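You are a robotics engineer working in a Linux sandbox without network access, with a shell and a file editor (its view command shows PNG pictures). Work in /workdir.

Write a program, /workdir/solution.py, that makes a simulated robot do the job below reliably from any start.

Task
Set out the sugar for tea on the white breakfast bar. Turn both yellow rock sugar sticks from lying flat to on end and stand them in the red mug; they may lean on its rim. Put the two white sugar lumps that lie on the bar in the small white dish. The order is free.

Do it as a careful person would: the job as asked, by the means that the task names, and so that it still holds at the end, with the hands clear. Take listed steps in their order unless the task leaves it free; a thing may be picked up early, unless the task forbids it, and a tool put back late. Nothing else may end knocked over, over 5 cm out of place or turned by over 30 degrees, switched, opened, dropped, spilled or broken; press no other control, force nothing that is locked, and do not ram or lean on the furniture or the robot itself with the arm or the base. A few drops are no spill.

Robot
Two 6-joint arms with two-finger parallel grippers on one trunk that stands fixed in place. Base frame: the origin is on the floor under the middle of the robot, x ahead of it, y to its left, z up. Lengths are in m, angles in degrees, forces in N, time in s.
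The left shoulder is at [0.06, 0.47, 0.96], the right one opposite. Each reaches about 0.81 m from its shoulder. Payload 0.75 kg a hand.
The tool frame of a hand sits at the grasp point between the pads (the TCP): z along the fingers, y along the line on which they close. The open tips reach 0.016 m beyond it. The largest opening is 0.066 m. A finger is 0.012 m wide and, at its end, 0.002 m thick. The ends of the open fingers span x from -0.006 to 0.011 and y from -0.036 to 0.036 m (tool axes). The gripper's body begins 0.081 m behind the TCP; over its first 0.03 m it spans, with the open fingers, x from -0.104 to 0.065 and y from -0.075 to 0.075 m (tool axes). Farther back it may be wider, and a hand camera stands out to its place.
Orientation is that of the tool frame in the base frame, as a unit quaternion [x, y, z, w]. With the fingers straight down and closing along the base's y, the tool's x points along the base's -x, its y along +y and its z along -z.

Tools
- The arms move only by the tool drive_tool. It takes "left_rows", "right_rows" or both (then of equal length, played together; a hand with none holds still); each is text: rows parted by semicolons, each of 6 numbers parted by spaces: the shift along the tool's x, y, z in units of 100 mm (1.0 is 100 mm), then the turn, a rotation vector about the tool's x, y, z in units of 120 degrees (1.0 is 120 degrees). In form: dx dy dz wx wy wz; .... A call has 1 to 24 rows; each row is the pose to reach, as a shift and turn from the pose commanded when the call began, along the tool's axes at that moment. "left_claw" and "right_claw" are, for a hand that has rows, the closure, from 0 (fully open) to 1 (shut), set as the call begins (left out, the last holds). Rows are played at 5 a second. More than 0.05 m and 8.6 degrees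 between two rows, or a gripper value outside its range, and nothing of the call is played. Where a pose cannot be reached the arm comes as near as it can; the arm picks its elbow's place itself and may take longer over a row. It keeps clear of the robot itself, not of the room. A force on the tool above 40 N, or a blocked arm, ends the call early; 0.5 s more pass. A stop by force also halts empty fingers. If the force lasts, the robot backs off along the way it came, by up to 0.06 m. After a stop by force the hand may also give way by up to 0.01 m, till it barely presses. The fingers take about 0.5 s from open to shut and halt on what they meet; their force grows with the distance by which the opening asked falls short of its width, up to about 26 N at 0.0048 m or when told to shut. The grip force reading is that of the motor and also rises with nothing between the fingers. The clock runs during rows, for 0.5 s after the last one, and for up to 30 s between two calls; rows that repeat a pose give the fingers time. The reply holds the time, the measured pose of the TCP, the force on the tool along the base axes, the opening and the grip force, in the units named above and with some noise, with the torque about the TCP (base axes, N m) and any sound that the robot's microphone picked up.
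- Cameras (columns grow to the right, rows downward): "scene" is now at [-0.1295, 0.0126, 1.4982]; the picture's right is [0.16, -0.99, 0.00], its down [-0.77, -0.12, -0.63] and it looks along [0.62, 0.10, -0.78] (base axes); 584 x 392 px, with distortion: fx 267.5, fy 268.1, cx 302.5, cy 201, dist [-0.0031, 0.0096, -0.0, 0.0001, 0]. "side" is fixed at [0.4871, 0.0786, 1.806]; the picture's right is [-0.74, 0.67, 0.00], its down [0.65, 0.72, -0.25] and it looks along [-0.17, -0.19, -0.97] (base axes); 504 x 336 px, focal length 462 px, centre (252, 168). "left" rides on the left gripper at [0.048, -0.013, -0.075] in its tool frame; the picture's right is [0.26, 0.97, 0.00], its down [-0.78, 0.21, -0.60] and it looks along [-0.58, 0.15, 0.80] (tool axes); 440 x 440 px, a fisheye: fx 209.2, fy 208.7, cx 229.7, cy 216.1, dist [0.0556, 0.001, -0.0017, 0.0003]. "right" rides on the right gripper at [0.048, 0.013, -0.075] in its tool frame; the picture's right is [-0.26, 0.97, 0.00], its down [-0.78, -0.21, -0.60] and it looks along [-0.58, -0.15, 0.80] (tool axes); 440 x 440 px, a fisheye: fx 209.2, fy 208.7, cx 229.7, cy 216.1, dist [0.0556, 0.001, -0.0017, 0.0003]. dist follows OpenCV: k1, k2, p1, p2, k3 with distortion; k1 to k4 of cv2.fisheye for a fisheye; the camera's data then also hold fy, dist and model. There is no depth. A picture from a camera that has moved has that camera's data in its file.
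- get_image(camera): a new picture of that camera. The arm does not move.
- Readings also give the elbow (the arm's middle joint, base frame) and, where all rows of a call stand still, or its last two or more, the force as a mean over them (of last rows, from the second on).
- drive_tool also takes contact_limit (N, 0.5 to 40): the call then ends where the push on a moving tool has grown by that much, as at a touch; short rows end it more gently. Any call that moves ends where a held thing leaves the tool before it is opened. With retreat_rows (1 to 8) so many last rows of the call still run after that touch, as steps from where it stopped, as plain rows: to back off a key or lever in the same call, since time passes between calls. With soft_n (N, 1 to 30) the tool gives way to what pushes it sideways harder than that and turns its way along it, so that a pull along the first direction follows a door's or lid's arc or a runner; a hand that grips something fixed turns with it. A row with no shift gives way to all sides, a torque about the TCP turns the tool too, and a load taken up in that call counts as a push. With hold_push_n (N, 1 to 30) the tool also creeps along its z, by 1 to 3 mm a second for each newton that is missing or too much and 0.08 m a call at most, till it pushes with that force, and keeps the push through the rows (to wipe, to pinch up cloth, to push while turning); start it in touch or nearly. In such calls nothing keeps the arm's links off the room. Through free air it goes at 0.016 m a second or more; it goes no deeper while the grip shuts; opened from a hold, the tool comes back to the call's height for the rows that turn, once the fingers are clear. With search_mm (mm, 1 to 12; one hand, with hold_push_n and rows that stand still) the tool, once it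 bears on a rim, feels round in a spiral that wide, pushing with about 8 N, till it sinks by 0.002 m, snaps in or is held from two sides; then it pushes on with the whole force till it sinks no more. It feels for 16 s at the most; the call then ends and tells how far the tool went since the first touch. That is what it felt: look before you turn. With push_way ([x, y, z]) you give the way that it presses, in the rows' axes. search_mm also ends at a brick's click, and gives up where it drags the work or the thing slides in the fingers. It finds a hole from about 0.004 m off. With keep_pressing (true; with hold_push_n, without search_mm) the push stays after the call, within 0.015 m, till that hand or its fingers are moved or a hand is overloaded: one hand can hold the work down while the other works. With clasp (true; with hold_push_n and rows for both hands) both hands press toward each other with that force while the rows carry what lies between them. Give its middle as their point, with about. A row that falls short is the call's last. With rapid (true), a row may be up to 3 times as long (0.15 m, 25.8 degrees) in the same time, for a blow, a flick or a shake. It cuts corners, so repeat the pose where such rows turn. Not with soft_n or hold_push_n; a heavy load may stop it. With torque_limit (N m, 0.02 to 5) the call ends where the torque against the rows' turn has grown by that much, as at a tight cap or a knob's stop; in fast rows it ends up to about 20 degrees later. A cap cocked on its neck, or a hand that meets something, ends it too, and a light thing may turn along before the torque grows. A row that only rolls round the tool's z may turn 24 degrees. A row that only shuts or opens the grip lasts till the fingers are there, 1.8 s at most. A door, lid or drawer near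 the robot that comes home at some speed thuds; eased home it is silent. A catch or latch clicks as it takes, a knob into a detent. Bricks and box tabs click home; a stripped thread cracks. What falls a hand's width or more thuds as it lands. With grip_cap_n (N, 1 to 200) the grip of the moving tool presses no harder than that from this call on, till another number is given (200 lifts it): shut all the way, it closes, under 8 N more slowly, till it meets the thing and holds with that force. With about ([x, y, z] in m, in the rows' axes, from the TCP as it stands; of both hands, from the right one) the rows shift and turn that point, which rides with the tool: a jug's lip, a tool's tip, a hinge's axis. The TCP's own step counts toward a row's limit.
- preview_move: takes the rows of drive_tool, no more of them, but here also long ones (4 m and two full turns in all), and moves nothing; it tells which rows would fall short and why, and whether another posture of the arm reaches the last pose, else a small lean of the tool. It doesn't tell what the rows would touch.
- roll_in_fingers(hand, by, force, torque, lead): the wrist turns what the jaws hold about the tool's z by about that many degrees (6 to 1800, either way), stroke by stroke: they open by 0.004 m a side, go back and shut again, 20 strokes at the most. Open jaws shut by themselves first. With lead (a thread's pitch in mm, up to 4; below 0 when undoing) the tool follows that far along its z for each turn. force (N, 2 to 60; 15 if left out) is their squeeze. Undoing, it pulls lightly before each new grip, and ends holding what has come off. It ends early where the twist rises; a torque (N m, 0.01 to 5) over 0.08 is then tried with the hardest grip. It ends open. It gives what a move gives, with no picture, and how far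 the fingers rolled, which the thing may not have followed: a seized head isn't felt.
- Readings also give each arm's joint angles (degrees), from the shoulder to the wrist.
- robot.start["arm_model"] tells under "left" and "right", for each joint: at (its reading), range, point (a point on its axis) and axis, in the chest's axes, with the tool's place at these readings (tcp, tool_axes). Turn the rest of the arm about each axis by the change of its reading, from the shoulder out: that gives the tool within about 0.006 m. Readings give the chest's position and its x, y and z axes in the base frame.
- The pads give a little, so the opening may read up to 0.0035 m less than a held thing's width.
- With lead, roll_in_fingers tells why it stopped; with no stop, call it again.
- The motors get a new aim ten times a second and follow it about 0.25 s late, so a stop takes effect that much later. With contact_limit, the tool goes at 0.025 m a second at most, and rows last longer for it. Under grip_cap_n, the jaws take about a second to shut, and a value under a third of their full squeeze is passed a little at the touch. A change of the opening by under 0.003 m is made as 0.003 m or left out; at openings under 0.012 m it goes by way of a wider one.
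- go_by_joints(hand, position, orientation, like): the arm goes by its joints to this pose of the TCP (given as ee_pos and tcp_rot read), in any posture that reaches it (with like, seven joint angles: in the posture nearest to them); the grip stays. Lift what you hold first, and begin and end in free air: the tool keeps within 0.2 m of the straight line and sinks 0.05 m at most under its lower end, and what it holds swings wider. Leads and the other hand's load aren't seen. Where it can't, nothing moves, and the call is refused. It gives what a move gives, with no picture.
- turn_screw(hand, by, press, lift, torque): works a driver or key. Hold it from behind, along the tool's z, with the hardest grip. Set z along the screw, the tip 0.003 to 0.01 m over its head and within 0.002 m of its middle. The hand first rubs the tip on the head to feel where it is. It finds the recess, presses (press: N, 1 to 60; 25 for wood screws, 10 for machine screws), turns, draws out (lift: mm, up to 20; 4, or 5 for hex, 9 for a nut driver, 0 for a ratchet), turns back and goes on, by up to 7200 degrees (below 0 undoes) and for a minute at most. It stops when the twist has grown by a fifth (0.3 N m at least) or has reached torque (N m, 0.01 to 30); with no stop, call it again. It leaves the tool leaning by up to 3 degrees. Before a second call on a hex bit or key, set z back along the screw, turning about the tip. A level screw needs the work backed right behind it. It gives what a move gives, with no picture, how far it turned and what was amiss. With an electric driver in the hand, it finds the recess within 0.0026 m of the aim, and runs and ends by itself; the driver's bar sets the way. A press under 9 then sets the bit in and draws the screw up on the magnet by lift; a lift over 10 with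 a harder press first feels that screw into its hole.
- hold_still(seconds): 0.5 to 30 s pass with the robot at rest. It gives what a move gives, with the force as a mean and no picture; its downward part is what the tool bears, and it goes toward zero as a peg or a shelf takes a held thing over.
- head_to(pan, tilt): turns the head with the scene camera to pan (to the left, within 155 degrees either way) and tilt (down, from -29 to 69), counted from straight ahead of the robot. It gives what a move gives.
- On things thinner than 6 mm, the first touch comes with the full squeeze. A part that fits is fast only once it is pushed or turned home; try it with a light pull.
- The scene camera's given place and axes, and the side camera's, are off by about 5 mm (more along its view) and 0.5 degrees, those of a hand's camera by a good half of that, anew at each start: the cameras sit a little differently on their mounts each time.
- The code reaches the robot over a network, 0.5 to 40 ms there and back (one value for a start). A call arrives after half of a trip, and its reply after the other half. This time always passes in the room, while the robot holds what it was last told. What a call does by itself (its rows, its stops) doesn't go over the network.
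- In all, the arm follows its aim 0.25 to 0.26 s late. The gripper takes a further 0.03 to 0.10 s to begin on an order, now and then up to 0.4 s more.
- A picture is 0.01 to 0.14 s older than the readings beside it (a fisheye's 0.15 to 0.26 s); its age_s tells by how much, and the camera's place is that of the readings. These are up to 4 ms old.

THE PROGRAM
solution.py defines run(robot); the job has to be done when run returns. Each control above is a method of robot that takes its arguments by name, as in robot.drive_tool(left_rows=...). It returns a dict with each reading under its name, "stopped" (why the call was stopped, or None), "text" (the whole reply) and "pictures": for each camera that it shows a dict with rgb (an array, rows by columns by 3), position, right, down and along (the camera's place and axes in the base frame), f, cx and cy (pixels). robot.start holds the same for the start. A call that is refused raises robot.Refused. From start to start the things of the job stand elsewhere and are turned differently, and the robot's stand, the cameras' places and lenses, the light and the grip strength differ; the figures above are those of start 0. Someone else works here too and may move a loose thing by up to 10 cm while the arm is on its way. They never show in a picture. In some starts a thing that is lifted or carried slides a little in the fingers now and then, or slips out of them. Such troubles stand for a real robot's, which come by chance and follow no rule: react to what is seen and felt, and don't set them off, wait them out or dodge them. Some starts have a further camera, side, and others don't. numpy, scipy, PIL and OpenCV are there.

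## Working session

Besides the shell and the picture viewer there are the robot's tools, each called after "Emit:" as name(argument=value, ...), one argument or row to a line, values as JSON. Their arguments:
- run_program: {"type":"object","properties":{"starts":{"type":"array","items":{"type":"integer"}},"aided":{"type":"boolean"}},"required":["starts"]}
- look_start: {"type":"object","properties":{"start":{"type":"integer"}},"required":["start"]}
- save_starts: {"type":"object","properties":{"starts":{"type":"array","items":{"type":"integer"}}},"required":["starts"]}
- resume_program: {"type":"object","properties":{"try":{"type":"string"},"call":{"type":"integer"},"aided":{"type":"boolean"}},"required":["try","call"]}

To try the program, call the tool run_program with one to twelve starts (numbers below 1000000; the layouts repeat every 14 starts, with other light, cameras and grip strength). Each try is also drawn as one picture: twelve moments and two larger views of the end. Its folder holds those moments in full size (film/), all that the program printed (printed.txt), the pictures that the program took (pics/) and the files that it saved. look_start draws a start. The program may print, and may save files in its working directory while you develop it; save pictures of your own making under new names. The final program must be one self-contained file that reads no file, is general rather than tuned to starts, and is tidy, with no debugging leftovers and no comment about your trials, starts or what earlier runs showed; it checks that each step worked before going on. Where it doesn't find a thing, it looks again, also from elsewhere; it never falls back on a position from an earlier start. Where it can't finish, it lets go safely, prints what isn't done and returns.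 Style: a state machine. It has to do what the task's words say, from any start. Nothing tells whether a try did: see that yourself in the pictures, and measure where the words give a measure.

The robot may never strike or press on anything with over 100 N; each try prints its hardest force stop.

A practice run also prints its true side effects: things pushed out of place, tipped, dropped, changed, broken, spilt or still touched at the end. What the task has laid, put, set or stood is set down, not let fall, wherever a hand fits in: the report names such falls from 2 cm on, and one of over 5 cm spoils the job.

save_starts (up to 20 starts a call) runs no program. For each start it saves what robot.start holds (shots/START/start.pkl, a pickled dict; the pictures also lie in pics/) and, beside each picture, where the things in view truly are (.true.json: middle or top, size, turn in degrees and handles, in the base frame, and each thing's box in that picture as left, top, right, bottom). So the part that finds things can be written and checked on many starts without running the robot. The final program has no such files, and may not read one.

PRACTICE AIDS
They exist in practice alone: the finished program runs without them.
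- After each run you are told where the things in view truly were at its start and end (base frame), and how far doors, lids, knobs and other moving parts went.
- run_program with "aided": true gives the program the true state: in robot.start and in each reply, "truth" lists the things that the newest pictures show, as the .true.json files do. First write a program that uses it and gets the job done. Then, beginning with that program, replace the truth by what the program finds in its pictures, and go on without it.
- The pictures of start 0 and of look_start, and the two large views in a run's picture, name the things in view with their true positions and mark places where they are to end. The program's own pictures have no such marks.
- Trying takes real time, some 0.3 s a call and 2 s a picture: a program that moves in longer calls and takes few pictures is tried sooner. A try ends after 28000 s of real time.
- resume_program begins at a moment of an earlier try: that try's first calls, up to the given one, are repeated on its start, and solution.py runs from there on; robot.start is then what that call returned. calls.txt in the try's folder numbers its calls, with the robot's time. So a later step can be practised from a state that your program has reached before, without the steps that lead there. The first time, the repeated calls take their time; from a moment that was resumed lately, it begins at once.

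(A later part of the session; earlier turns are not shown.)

View /workdir/runs/015_start4/film.png

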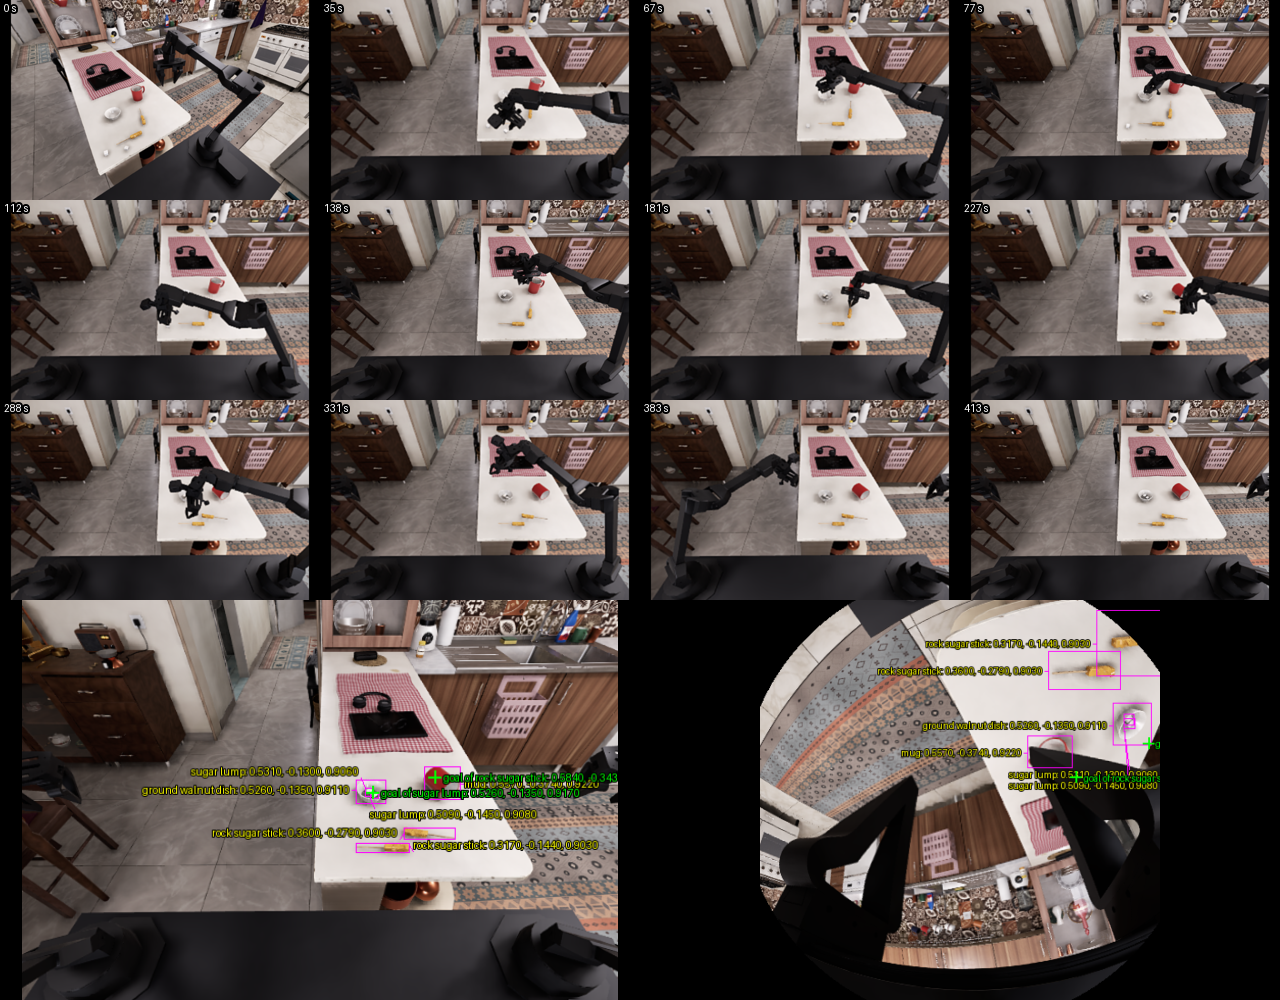

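```bash
cd /workdir && cat src/a_geometry.py src/c_world.py
```

```text
"""Set out the sugar: two rock sugar sticks on end in the mug, two lumps in the dish.

The head camera maps the bar. Every hand-camera picture refines that map together with the
arm's own joint errors, so grasps and set-downs are planned in true, not read, coordinates.
A state machine (class Job) moves one piece at a time and checks each step.
"""
import copy
import itertools
from contextlib import suppress
from dataclasses import dataclass, replace
from functools import partial

import cv2
import numpy as np
from scipy.optimize import least_squares
from scipy.spatial.transform import Rotation

DEG = np.pi / 180
UP = np.array([0.0, 0.0, 1.0])

# Sizes of the things (m); heights count from the bar's top.
MUG_INNER, MUG_OUTER, MUG_HEIGHT, MUG_FLOOR = 0.0325, 0.036, 0.085, 0.006
MUG_HANDLE = np.array([[0.050, 0.072], [0.062, 0.067], [0.068, 0.055], [0.068, 0.040],
                       [0.063, 0.027], [0.050, 0.020]])
DISH_RIM, DISH_FLAT, DISH_HEIGHT, DISH_FLOOR = 0.046, 0.026, 0.031, 0.004
LUMP_SIDE, LUMP_HEIGHT = 0.018, 0.015
STICK_LENGTH, SUGAR_LENGTH, SUGAR_SIDE, WOOD_RADIUS = 0.138, 0.061, 0.016, 0.002
HANDLE_END = STICK_LENGTH - SUGAR_LENGTH / 2

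# The gripper, in tool axes.
MAX_OPENING = 0.066
TIP_X, TIP_Z = (-0.002, 0.009), 0.016
FINGERTIPS = np.array([0.0035, 0, TIP_Z])


# ---------------------------------------------------------------- geometry

def norm(v):
    return np.sqrt(np.einsum("...i,...i", v, v))


def unit(angle):
    return np.stack([np.cos(angle), np.sin(angle)], -1)


def bearing(v):
    return np.arctan2(v[..., 1], v[..., 0])


def wrap(angle, period=2 * np.pi):
    return (angle + period / 2) % period - period / 2


def at_height(xy, z):
    xy = np.asarray(xy, float)[..., :2]
    return np.concatenate([xy, np.zeros_like(xy[..., :1]) + np.asarray(z)[..., None]], -1)


def grid(*axes):
    """All combinations of the given values, one flat array for each axis."""
    return [a.ravel() for a in np.meshgrid(*axes, indexing="ij")]


def rot(axis, angle):
    angle = np.asarray(angle, float)
    m = np.zeros(angle.shape + (3, 3))
    i, j = (axis + 1) % 3, (axis + 2) % 3
    m[..., axis, axis] = 1
    m[..., i, i] = m[..., j, j] = np.cos(angle)
    m[..., j, i] = np.sin(angle)
    m[..., i, j] = -m[..., j, i]
    return m


def apply(axes, v):
    return (axes @ np.asarray(v, float)[..., None])[..., 0]


def carried(pos, axes, points):
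    """Points given in a frame's own axes, for one pose of that frame or for many."""
    return pos[..., None, :] + points @ np.swapaxes(axes, -1, -2)


def tool_axes(heading, tilt, side=0.0):
    """Fingers down, camera facing `heading`; then tipped forward by `tilt` and aside by `side`."""
    return rot(2, heading) @ rot(0, side) @ rot(1, np.pi - np.asarray(tilt))


def segment_distance(points, a, b):
    along = b - a
    t = np.clip((points - a) @ along / max(along @ along, 1e-12), 0, 1)
    return norm(points - a - t[..., None] * along)


def box_corners(x, y, z):
    return np.stack(grid(x, y, z), -1)


def circle(centre, radius, count=16):
    return centre + at_height(radius * unit(np.arange(count) * 2 * np.pi / count), 0.0)


def stick_body(points):
    """Sugar and handle as two convex sets of points, from a stick's sugar end, neck and handle end."""
    end, neck, tip = points
    ball = np.r_[np.eye(3), -np.eye(3), box_corners(*[[-0.6, 0.6]] * 3)]
    inset = (neck - end) * 0.05
    return [np.r_[end + inset + 0.011 * ball, neck - inset + 0.011 * ball],
            np.r_[neck + 0.003 * ball, tip + 0.003 * ball]]


class Chain:
    """Kinematics of one arm; all methods take one posture or an array of them."""

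    def __init__(self, model, chest):
        keep = [0, 1, 3, 4, 5, 6]
        point, axis = np.array(model["point"]), np.array(model["axis"])
        self.limits = np.array(model["range"])[keep] * DEG
        self.sign = np.sign(axis[0, 2])
        self.shoulder, self.seat = point[1] + np.array(chest), np.eye(3)
        upper = point[3] - point[1]
        self.upper, self.fore = norm(upper), norm(point[5] - point[3])
        self.hand = norm(np.array(model["tcp"]) - point[5])
        outward = np.cross(axis[1], UP)
        self.crook = np.arctan2(upper @ outward, upper[2]) - model["at"][1] * DEG

    def reseated(self, shift, tilt):
        """The same arm with its base shifted, and tilted about x and y."""
        other = copy.copy(self)
        other.shoulder, other.seat = self.shoulder + shift, rot(0, tilt[0]) @ rot(1, tilt[1])
        return other

    def frames(self, q):
        """Elbow, wrist, TCP and tool axes."""
        q = np.moveaxis(np.asarray(q), -1, 0)
        base = self.seat @ rot(2, self.sign * q[0])
        elbow = self.shoulder + (base @ rot(1, q[1] + self.crook))[..., 2] * self.upper
        fore = base @ rot(1, q[1] + q[2])
        wrist = elbow + fore[..., 2] * self.fore
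        axes = fore @ rot(2, self.sign * q[3]) @ rot(1, q[4]) @ rot(2, self.sign * q[5])
        return elbow, wrist, wrist + axes[..., 2] * self.hand, axes

    def pose(self, q):
        return self.frames(q)[2:]

    def joints(self, pos, axes, near=None):
        """The elbow-up posture for a pose (NaN beyond reach); `near` picks the wrist's branch."""
        wrist = (pos - axes[..., 2] * self.hand - self.shoulder) @ self.seat
        cosine = (norm(wrist) ** 2 - self.upper ** 2 - self.fore ** 2) / (2 * self.upper * self.fore)
        bend = np.where(np.abs(cosine) <= 1, np.arccos(np.clip(cosine, -1, 1)), np.nan)
        lean = (np.arctan2(norm(wrist[..., :2]), wrist[..., 2])
                - np.arctan2(self.fore * np.sin(bend), self.upper + self.fore * np.cos(bend)))
        m = np.swapaxes(self.seat @ rot(2, bearing(wrist)) @ rot(1, lean + bend), -1, -2) @ axes
        q = np.stack([self.sign * bearing(wrist), lean - self.crook, bend + self.crook,
                      self.sign * np.arctan2(m[..., 1, 2], m[..., 0, 2]),
                      np.arccos(np.clip(m[..., 2, 2], -1, 1)),
                      self.sign * np.arctan2(m[..., 2, 1], -m[..., 2, 0])], -1)
        if near is None:
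            return q
        twin = q * [1, 1, 1, 1, -1, 1] + [0, 0, 0, np.pi, 0, np.pi]
        q, twin = near + wrap(q - near), near + wrap(twin - near)
        return np.where((norm(twin - near) < norm(q - near))[..., None], twin, q)

    def lever(self, q):
        """Level distance from the shoulder to the hand's weight, in the plane of the arm (m)."""
        _, wrist, pos, _ = self.frames(q)
        return ((wrist + pos) / 2 - self.shoulder)[:2] @ unit(self.sign * q[0])

# ---------------------------------------------------------------- the map

HANDS = ("left", "right")
BAR_HEIGHT = 0.895
WORK_CENTRE, WORK_HALF = np.array([0.52, 0.0]), 0.40
LEVELS = {"mug": MUG_HEIGHT, "dish": DISH_HEIGHT, "lump": LUMP_HEIGHT, "stick": SUGAR_SIDE / 2}
MIDDLE_HEIGHT = {"lump": LUMP_HEIGHT / 2, "stick": SUGAR_SIDE / 2}
HANDLE_WAYS = np.arange(36) * 10 * DEG

# Layout of the filter's state. An arm has six joint offsets and a shift and tilt of its base;
# a camera has a shift and a turn; a thing has x, y and its yaw.
ARM_SLOT, CAMERA_SLOT = {"left": 0, "right": 11}, {"left": 22, "right": 28, None: 34}
BAR_SLOT, THING_SLOT = 40, 41
ARM_SIGMA = np.r_[np.array([1.5, 0.5, 0.6, 3.3, 2.0, 3.0]) * DEG, 0.007, 0.007, 0.005, [0.5 * DEG] * 2]
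ARM_DRIFT = np.array([0.01, 0.015, 0.015, 0.04, 0.04, 0.04]) * DEG
HAND_CAMERA_SIGMA = np.r_[[0.003] * 3, [0.3 * DEG] * 3]
HEAD_CAMERA_SIGMA = np.r_[0.005, 0.005, 0.008, [0.5 * DEG] * 3]
BAR_SIGMA, MID_REACH, MID_REACH_SIGMA = 0.0015, np.array([0.4, 0.0, 0.04]), 0.003

NEW_SCORE = {"mug": 0.36, "dish": 0.75, "lump": 0.85, "stick": 0.0}  # to believe a sighting in a new place
SHIFTED = 0.008  # a thing found this far from its place has been moved


@dataclass(eq=False)
class Thing:
    """`place` is lost, bar, hand or home; once put in its vessel, `rest` holds its points from that foot."""
    kind: str
    slot: int
    place: str = "lost"
    rest: np.ndarray = None
    failures: int = 0


def jacobian(function, x, step=1e-5):
    value = function(x)
    return value, np.stack([(function(x + d) - value) / step for d in step * np.eye(len(x))], -1)


class World:
    """Kalman filter over the things' places, the bar's height and the errors of arms and cameras."""

    def __init__(self, models):
        self.models = models
        kinds = ("mug", "dish", "lump", "lump", "stick", "stick")
        self.things = [Thing(kind, THING_SLOT + 3 * i) for i, kind in enumerate(kinds)]
        self.mug, self.dish, self.pieces = self.things[0], self.things[1], self.things[2:]
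        sigma = np.r_[ARM_SIGMA, ARM_SIGMA, HAND_CAMERA_SIGMA, HAND_CAMERA_SIGMA, HEAD_CAMERA_SIGMA,
                      BAR_SIGMA, np.zeros(3 * len(kinds))]
        self.x, self.cov = np.zeros(len(sigma)), np.diag(sigma ** 2)
        self.x[BAR_SLOT] = BAR_HEIGHT
        self.located, self.ghosts, self.outline = set(), [], None
        self.handle_doubt = np.zeros(len(HANDLE_WAYS))
        for hand, model in models.items():  # in the middle of its reach, an arm reads its TCP's place well
            middle = model.shoulder + MID_REACH
            read = model.joints(middle, tool_axes(0, 0))
            self.absorb(lambda x: (self.tool(hand, read, x)[0] - middle) / MID_REACH_SIGMA)

    @property
    def bar_z(self):
        return self.x[BAR_SLOT]

    def xy(self, thing):
        return self.x[thing.slot:thing.slot + 2].copy()

    def yaw(self, thing):
        return self.x[thing.slot + 2]

    def foot(self, thing):
        return at_height(self.xy(thing), self.bar_z)

    def frame(self, piece):
        return self.foot(piece) + UP * MIDDLE_HEIGHT[piece.kind], rot(2, self.yaw(piece))

    def vessel(self, piece):
        return self.mug if piece.kind == "stick" else self.dish

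    def placed(self, kind=None, place="bar"):
        return [t for t in self.things if t.place == place and kind in (None, t.kind)]

    def obstacles(self):
        return [t for t in self.things if t.place == "bar" or t.rest is not None]

    def stick_points(self, stick):
        """Sugar end, neck and handle end of a stick that lies on the bar or stands in the mug."""
        if stick.rest is not None:
            return self.foot(self.mug) + stick.rest
        along = np.array([-SUGAR_LENGTH / 2, SUGAR_LENGTH / 2, HANDLE_END])[:, None]
        return at_height(self.xy(stick) + unit(self.yaw(stick)) * along, self.bar_z + SUGAR_SIDE / 2)

    def middle(self, thing):
        if thing.kind == "stick":
            return self.stick_points(thing)[::2].mean(0)
        if thing.rest is not None:
            return self.foot(self.dish) + thing.rest
        return self.foot(thing) + UP * LEVELS[thing.kind] / 2

    def marks(self, thing):
        """The points that a picture has to show for a thing on the bar to be measured."""
        level = self.foot(thing) + UP * LEVELS[thing.kind]
        if thing.kind == "stick":
            outline = box_corners([-0.037, 0, 0.037], [-0.014, 0.014], [0])
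            return carried(level, rot(2, self.yaw(thing)), np.r_[outline, [[0.05, 0, 0], [0.07, 0, 0]]])
        return circle(level, {"mug": MUG_INNER, "dish": DISH_RIM, "lump": 0.018}[thing.kind], 12)

    def handle_points(self, ways):
        shape = np.stack([MUG_HANDLE[:, 0], 0 * MUG_HANDLE[:, 0], MUG_HANDLE[:, 1]], -1)
        return carried(self.foot(self.mug), rot(2, ways), shape)

    def handle_ways(self):
        return HANDLE_WAYS[self.handle_doubt < self.handle_doubt.min() + 0.45]

    def margin_on_bar(self, xy):
        """How far inside the bar's outline these places lie (m)."""
        edges = np.roll(self.outline, -1, 0) - self.outline
        inward = edges[:, ::-1] * [-1, 1] / norm(edges)[:, None]
        return ((np.asarray(xy)[..., None, :2] - self.outline) * inward).sum(-1).min(-1)

    def offsets(self, hand, x=None):
        """True joint angles less read ones."""
        return (self.x if x is None else x)[ARM_SLOT[hand]:][:6]

    def chain(self, hand, x=None):
        """The arm's kinematics from its true base."""
        own = (self.x if x is None else x)[ARM_SLOT[hand]:]
        return self.models[hand].reseated(own[6:9], own[9:11])

    def tool(self, hand, read, x):
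        """The tool's true pose at these joint readings, under the state x."""
        return self.chain(hand, x).pose(read + self.offsets(hand, x))

    def mount(self, view, x):
        """The camera's true pose on what carries it, under the state x."""
        error, (pos, axes) = x[CAMERA_SLOT[view.hand]:][:6], view.mount
        return pos + axes @ error[:3], axes @ Rotation.from_rotvec(error[3:]).as_matrix()

    def set_camera(self, view, x):
        """Give the view the pose that its camera has under the state x."""
        view.pos, view.axes = self.mount(view, x)
        if view.hand is not None:
            pos, axes = self.tool(view.hand, view.posture, x)
            view.pos, view.axes = pos + axes @ view.pos, axes @ view.axes

    def put(self, thing, xy, yaw=0.0, sigma=0.02):
        """Enter a thing anew. For mug and dish the third entry corrects the radius."""
        ring, slots = thing.kind in RINGS, thing.slot + np.arange(3)
        self.cov[slots], self.cov[:, slots] = 0, 0
        self.cov[slots, slots] = np.square([sigma, sigma, 0.0004 if ring else 0.3])
        self.x[slots] = *xy[:2], 0.0 if ring else yaw
        thing.place, thing.rest = "bar", None

    def absorb(self, misfit):
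        """Iterated update on residuals in standard deviations; outliers weigh less."""
        x = self.x
        for turn in range(4):
            r, slope = jacobian(misfit, x)
            weight = 1 / np.hypot(1, r / 2.5) if turn else np.ones(len(r))
            r, slope = r * weight, slope * weight[:, None]
            gain = np.linalg.solve(slope @ self.cov @ slope.T + np.eye(len(r)), slope @ self.cov).T
            x = self.x - gain @ (r + slope @ (self.x - x))
        cov = self.cov - gain @ slope @ self.cov
        self.x, self.cov = x, (cov + cov.T) / 2

    def misfit(self, view, pairs, x):
        self.set_camera(view, x)
        parts = []
        for thing, seen in pairs:
            xy, third, z = x[thing.slot:thing.slot + 2], x[thing.slot + 2], x[BAR_SLOT] + LEVELS[thing.kind]
            centre, outline = (view.on_plane(rays, z)[..., :2] - xy for rays in (seen.centre, seen.outline))
            if thing.kind in RINGS:
                sigma = (0.0002 + 0.3 * seen.grain) * np.sqrt(len(outline) / 6)
                parts.append((norm(outline) - RINGS[thing.kind][1] - third) / sigma)
            elif thing.kind == "lump":
                turn = wrap(bearing(outline[0] - outline[1]) - third, np.pi / 2)
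                parts += [centre / (0.0003 + 0.4 * seen.grain), [turn / (0.03 + 60 * seen.grain)]]
            else:
                sigma = (0.0003 + 0.3 * seen.grain) * np.sqrt(len(outline) / 2 + 1)
                parts += [centre / (0.0008 + 0.6 * seen.grain + 0.001 * view.slant(at_height(seen.xy, z))),
                          outline @ unit(third + np.pi / 2) / sigma]
                if seen.end is not None:
                    length = (view.on_plane(seen.end, z)[:2] - xy) @ unit(third)
                    parts.append([(length - HANDLE_END) / (0.001 + seen.grain)])
        return np.concatenate(parts)

    def innovation(self, view, things, rays):
        """How far these rays miss the things' middles, and the covariance of that."""
        def miss(x):
            self.set_camera(view, x)
            return np.concatenate([view.on_plane(ray, x[BAR_SLOT] + LEVELS[t.kind])[:2] - x[t.slot:t.slot + 2]
                                   for t, ray in zip(things, rays)])

        r, slope = jacobian(miss, self.x)
        self.set_camera(view, self.x)
        return r, slope @ self.cov @ slope.T

    def body(self, thing):
        """Convex parts that make up a thing, each as a set of points."""
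        if thing.kind == "stick":
            return stick_body(self.stick_points(thing))
        foot = self.foot(thing)
        if thing is self.mug:
            return [np.r_[circle(foot, MUG_OUTER), circle(foot + UP * MUG_HEIGHT, MUG_OUTER)]]
        return [np.r_[circle(foot, DISH_FLAT + 0.004), circle(foot + UP * DISH_HEIGHT, DISH_RIM)]]

    def hidden(self, view, kind):
        """Pixels in which another thing shows rather than one of this kind."""
        covers = {"mug": [], "dish": self.placed("mug"), "stick": self.placed("mug"),
                  "lump": self.placed("mug") + self.placed("dish")}[kind]
        mask = view.held.copy()
        for thing in covers + self.placed("stick", "home") * (kind != "mug"):
            for part in self.body(thing):
                mask |= view.silhouette(part, 2)
        return mask

    def detect(self, view, kind, centre, half, scales=(1.0,)):
        hidden = self.hidden(view, kind)
        if kind in RINGS:
            found = find_ring(kind, view, centre, half, self.bar_z, hidden, scales)
        else:
            found = (find_lumps if kind == "lump" else find_sticks)(view, centre, half, self.bar_z, hidden)
        return [s for s in found if s.sure and view.resolves(kind, at_height(s.xy, self.bar_z + LEVELS[kind]))]

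    def in_view(self, view, thing):
        """Whether the thing would have to show in this picture if it were where the map has it."""
        marks = self.marks(thing)
        free = sample(view.clear * ~self.hidden(view, thing.kind), view.project(marks))
        return view.resolves(thing.kind, marks.mean(0)) and free.mean() > (0.7 if thing.kind in RINGS else 0.95)

    def match(self, view):
        """The largest set of sightings near the things' places that one camera pose explains."""
        options, rough = [], False
        for thing in self.placed():
            middle = self.foot(thing) + UP * LEVELS[thing.kind]
            if not view.resolves(thing.kind, middle):
                continue
            spread = np.sqrt(self.innovation(view, [thing], [(middle - view.pos) @ view.axes])[1].trace())
            rough |= spread > 0.008
            found = self.detect(view, thing.kind, middle[:2], min(0.008 + 2.5 * spread, 0.07),
                                (0.9, 0.95, 1.0, 1.05, 1.1) if spread > 0.008 else (1.0,))
            options += [(thing, seen) for seen in sorted(found, key=lambda s: norm(s.xy - middle[:2]))[:2]
                        if thing.kind != "stick" or np.cos(seen.yaw - self.yaw(thing)) > 0.95]
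        if not options:
            return [], False
        r, cov = self.innovation(view, [t for t, _ in options], [s.centre for _, s in options])
        cov += np.diag(np.repeat([0.001 + 0.6 * s.grain + 0.002 * (t.kind == "stick") for t, s in options], 2) ** 2)

        def merit(chosen):
            pairs = itertools.combinations([options[i] for i in chosen], 2)
            if any(a is b or (a.kind == b.kind and norm(s.xy - t.xy) < 0.008) for (a, s), (b, t) in pairs):
                return -np.inf
            rows = np.array([2 * i + k for i in chosen for k in (0, 1)], int)
            return 16 * len(chosen) - r[rows] @ np.linalg.solve(cov[np.ix_(rows, rows)], r[rows])

        subsets = (c for n in range(7) for c in itertools.combinations(range(len(options)), n))
        return [options[i] for i in max(subsets, key=merit)], rough

    def credible(self, view, found):
        """Whether a sighting is good enough to enter a thing in a new place."""
        coarse = view.hand is None
        if coarse and any(kind == found.kind and norm(xy - found.xy) < 0.015 for kind, xy in self.ghosts):
            return False
        margin = (0.02 if coarse else 0.003) if found.kind == "lump" else 0.0
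        return found.score > NEW_SCORE[found.kind] and self.margin_on_bar(found.xy) > margin

    def discover(self, view, seen):
        """Enter sightings that no known thing explains; returns the things entered and how far each moved."""
        shifts, centre, half = {}, WORK_CENTRE, WORK_HALF
        if view.hand is not None:
            centre, half = view.pos[:2] + view.axes[:2, 2] * 0.1, 0.22
        for kind in LEVELS:
            wanted = [t for t in self.things if t.kind == kind and t not in seen and (
                t.place == "lost" or (t.place == "bar" and (kind != "lump" or self.in_view(view, t))))]
            for found in sorted(self.detect(view, kind, centre, half) if wanted else [], key=lambda s: -s.score):
                explained = any(norm(self.xy(t) - found.xy) < 0.013 for t in self.placed(kind) if t not in wanted)
                if not wanted or explained or not self.credible(view, found):
                    continue
                thing = min(wanted, key=lambda t: norm(self.xy(t) - found.xy) if t.place == "bar" else 0.13)
                wanted.remove(thing)
                shift = norm(self.xy(thing) - found.xy) if thing.place == "bar" else np.inf
                if view.hand is not None or shift > SHIFTED:
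                    self.put(thing, found.xy, found.yaw)
                    self.absorb(lambda x: self.misfit(view, [(thing, found)], x))
                    self.set_camera(view, self.x)
                    shifts[thing] = shift
        return shifts

    def carve_handle(self, view):
        """Rule out the ways in which the mug's handle would show where nothing red is."""
        uv = view.project(self.handle_points(HANDLE_WAYS))
        red = cv2.dilate((redness(view.rgb) > RED).astype(np.float32), disc(5))
        free = view.clear * ~self.hidden(view, "dish")
        self.handle_doubt += (sample(free * (1 - red), uv) > 0.5).mean(1)

    def locate(self, view):
        """Tie a hand's camera to its fingertips."""
        place = locate_camera(view, *view.mount, view.opening)
        if place is not None:
            tips = (FINGERTIPS - place) @ view.mount[1]

            def misfit(x):
                pos, axes = self.mount(view, x)
                return (pos + axes @ tips - FINGERTIPS) / [0.0005, 0.0004, 0.0007]

            self.absorb(misfit)
            self.located.add(view.hand)

    def observe(self, view):
        """Refine the map with one picture; returns the things seen and those found somewhere new."""
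        if view.hand is not None:
            joints = ARM_SLOT[view.hand] + np.arange(6)
            self.cov[joints, joints] += ARM_DRIFT ** 2
            if view.opening > MAX_OPENING - 0.002 and view.hand not in self.located:
                self.locate(view)
        self.set_camera(view, self.x)
        prior = self.x, self.cov
        for _ in range(2):
            pairs, rough = self.match(view)
            if pairs:
                self.x, self.cov = prior
                self.absorb(lambda x: self.misfit(view, pairs, x))
                self.set_camera(view, self.x)
            if not rough:
                break
        seen = [thing for thing, _ in pairs]
        shifts = self.discover(view, seen) if seen or view.hand is None or not rough else {}
        seen, moved = seen + list(shifts), [thing for thing in shifts if shifts[thing] > SHIFTED]
        if self.mug in moved:
            self.handle_doubt[:] = 0
        if self.mug in seen:
            self.carve_handle(view)
        return seen, moved

    def bring_home(self, piece, pos, axes):
        """Enter a piece that was let go in its vessel with its middle and axes so."""
        off = pos - self.foot(self.vessel(piece))
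        if piece.kind == "stick":
            end = at_height(off - axes[:, 0] * SUGAR_LENGTH / 2, MUG_FLOOR)
            piece.rest = end + np.outer([0, SUGAR_LENGTH, STICK_LENGTH], UP)
        else:
            piece.rest = at_height(off, DISH_FLOOR + LUMP_HEIGHT / 2)
        piece.place = "home"

    def contents(self, view, vessel):
        """The pieces that this picture shows in the vessel, each as its `rest`."""
        return (find_standing if vessel is self.mug else find_dished)(view, self.foot(vessel))

    def fill(self, vessel, rests):
        """Enter these as all that the vessel holds; a piece put there but not among them is lost."""
        free = [t for t in self.pieces if self.vessel(t) is vessel and t.place in ("home", "lost")]
        for index, piece in enumerate(sorted(free, key=lambda t: t.rest is None)):
            piece.place, piece.rest = ("home", rests[index]) if index < len(rests) else ("lost", piece.rest)

    def mug_stands(self, view):
        """Whether the mug's wall shows red wherever this picture should have it."""
        foot = self.foot(self.mug)
        way, height = grid(bearing(view.pos - foot) + np.linspace(-50, 50, 9) * DEG, np.linspace(0.03, 0.075, 5))
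        uv = view.project(foot + at_height(unit(way) * MUG_OUTER, height))
        free = sample(view.clear, uv) > 0.5
        return (sample(redness(view.rgb), uv) > 0.15)[free].sum() >= 0.6 * free.sum()
```

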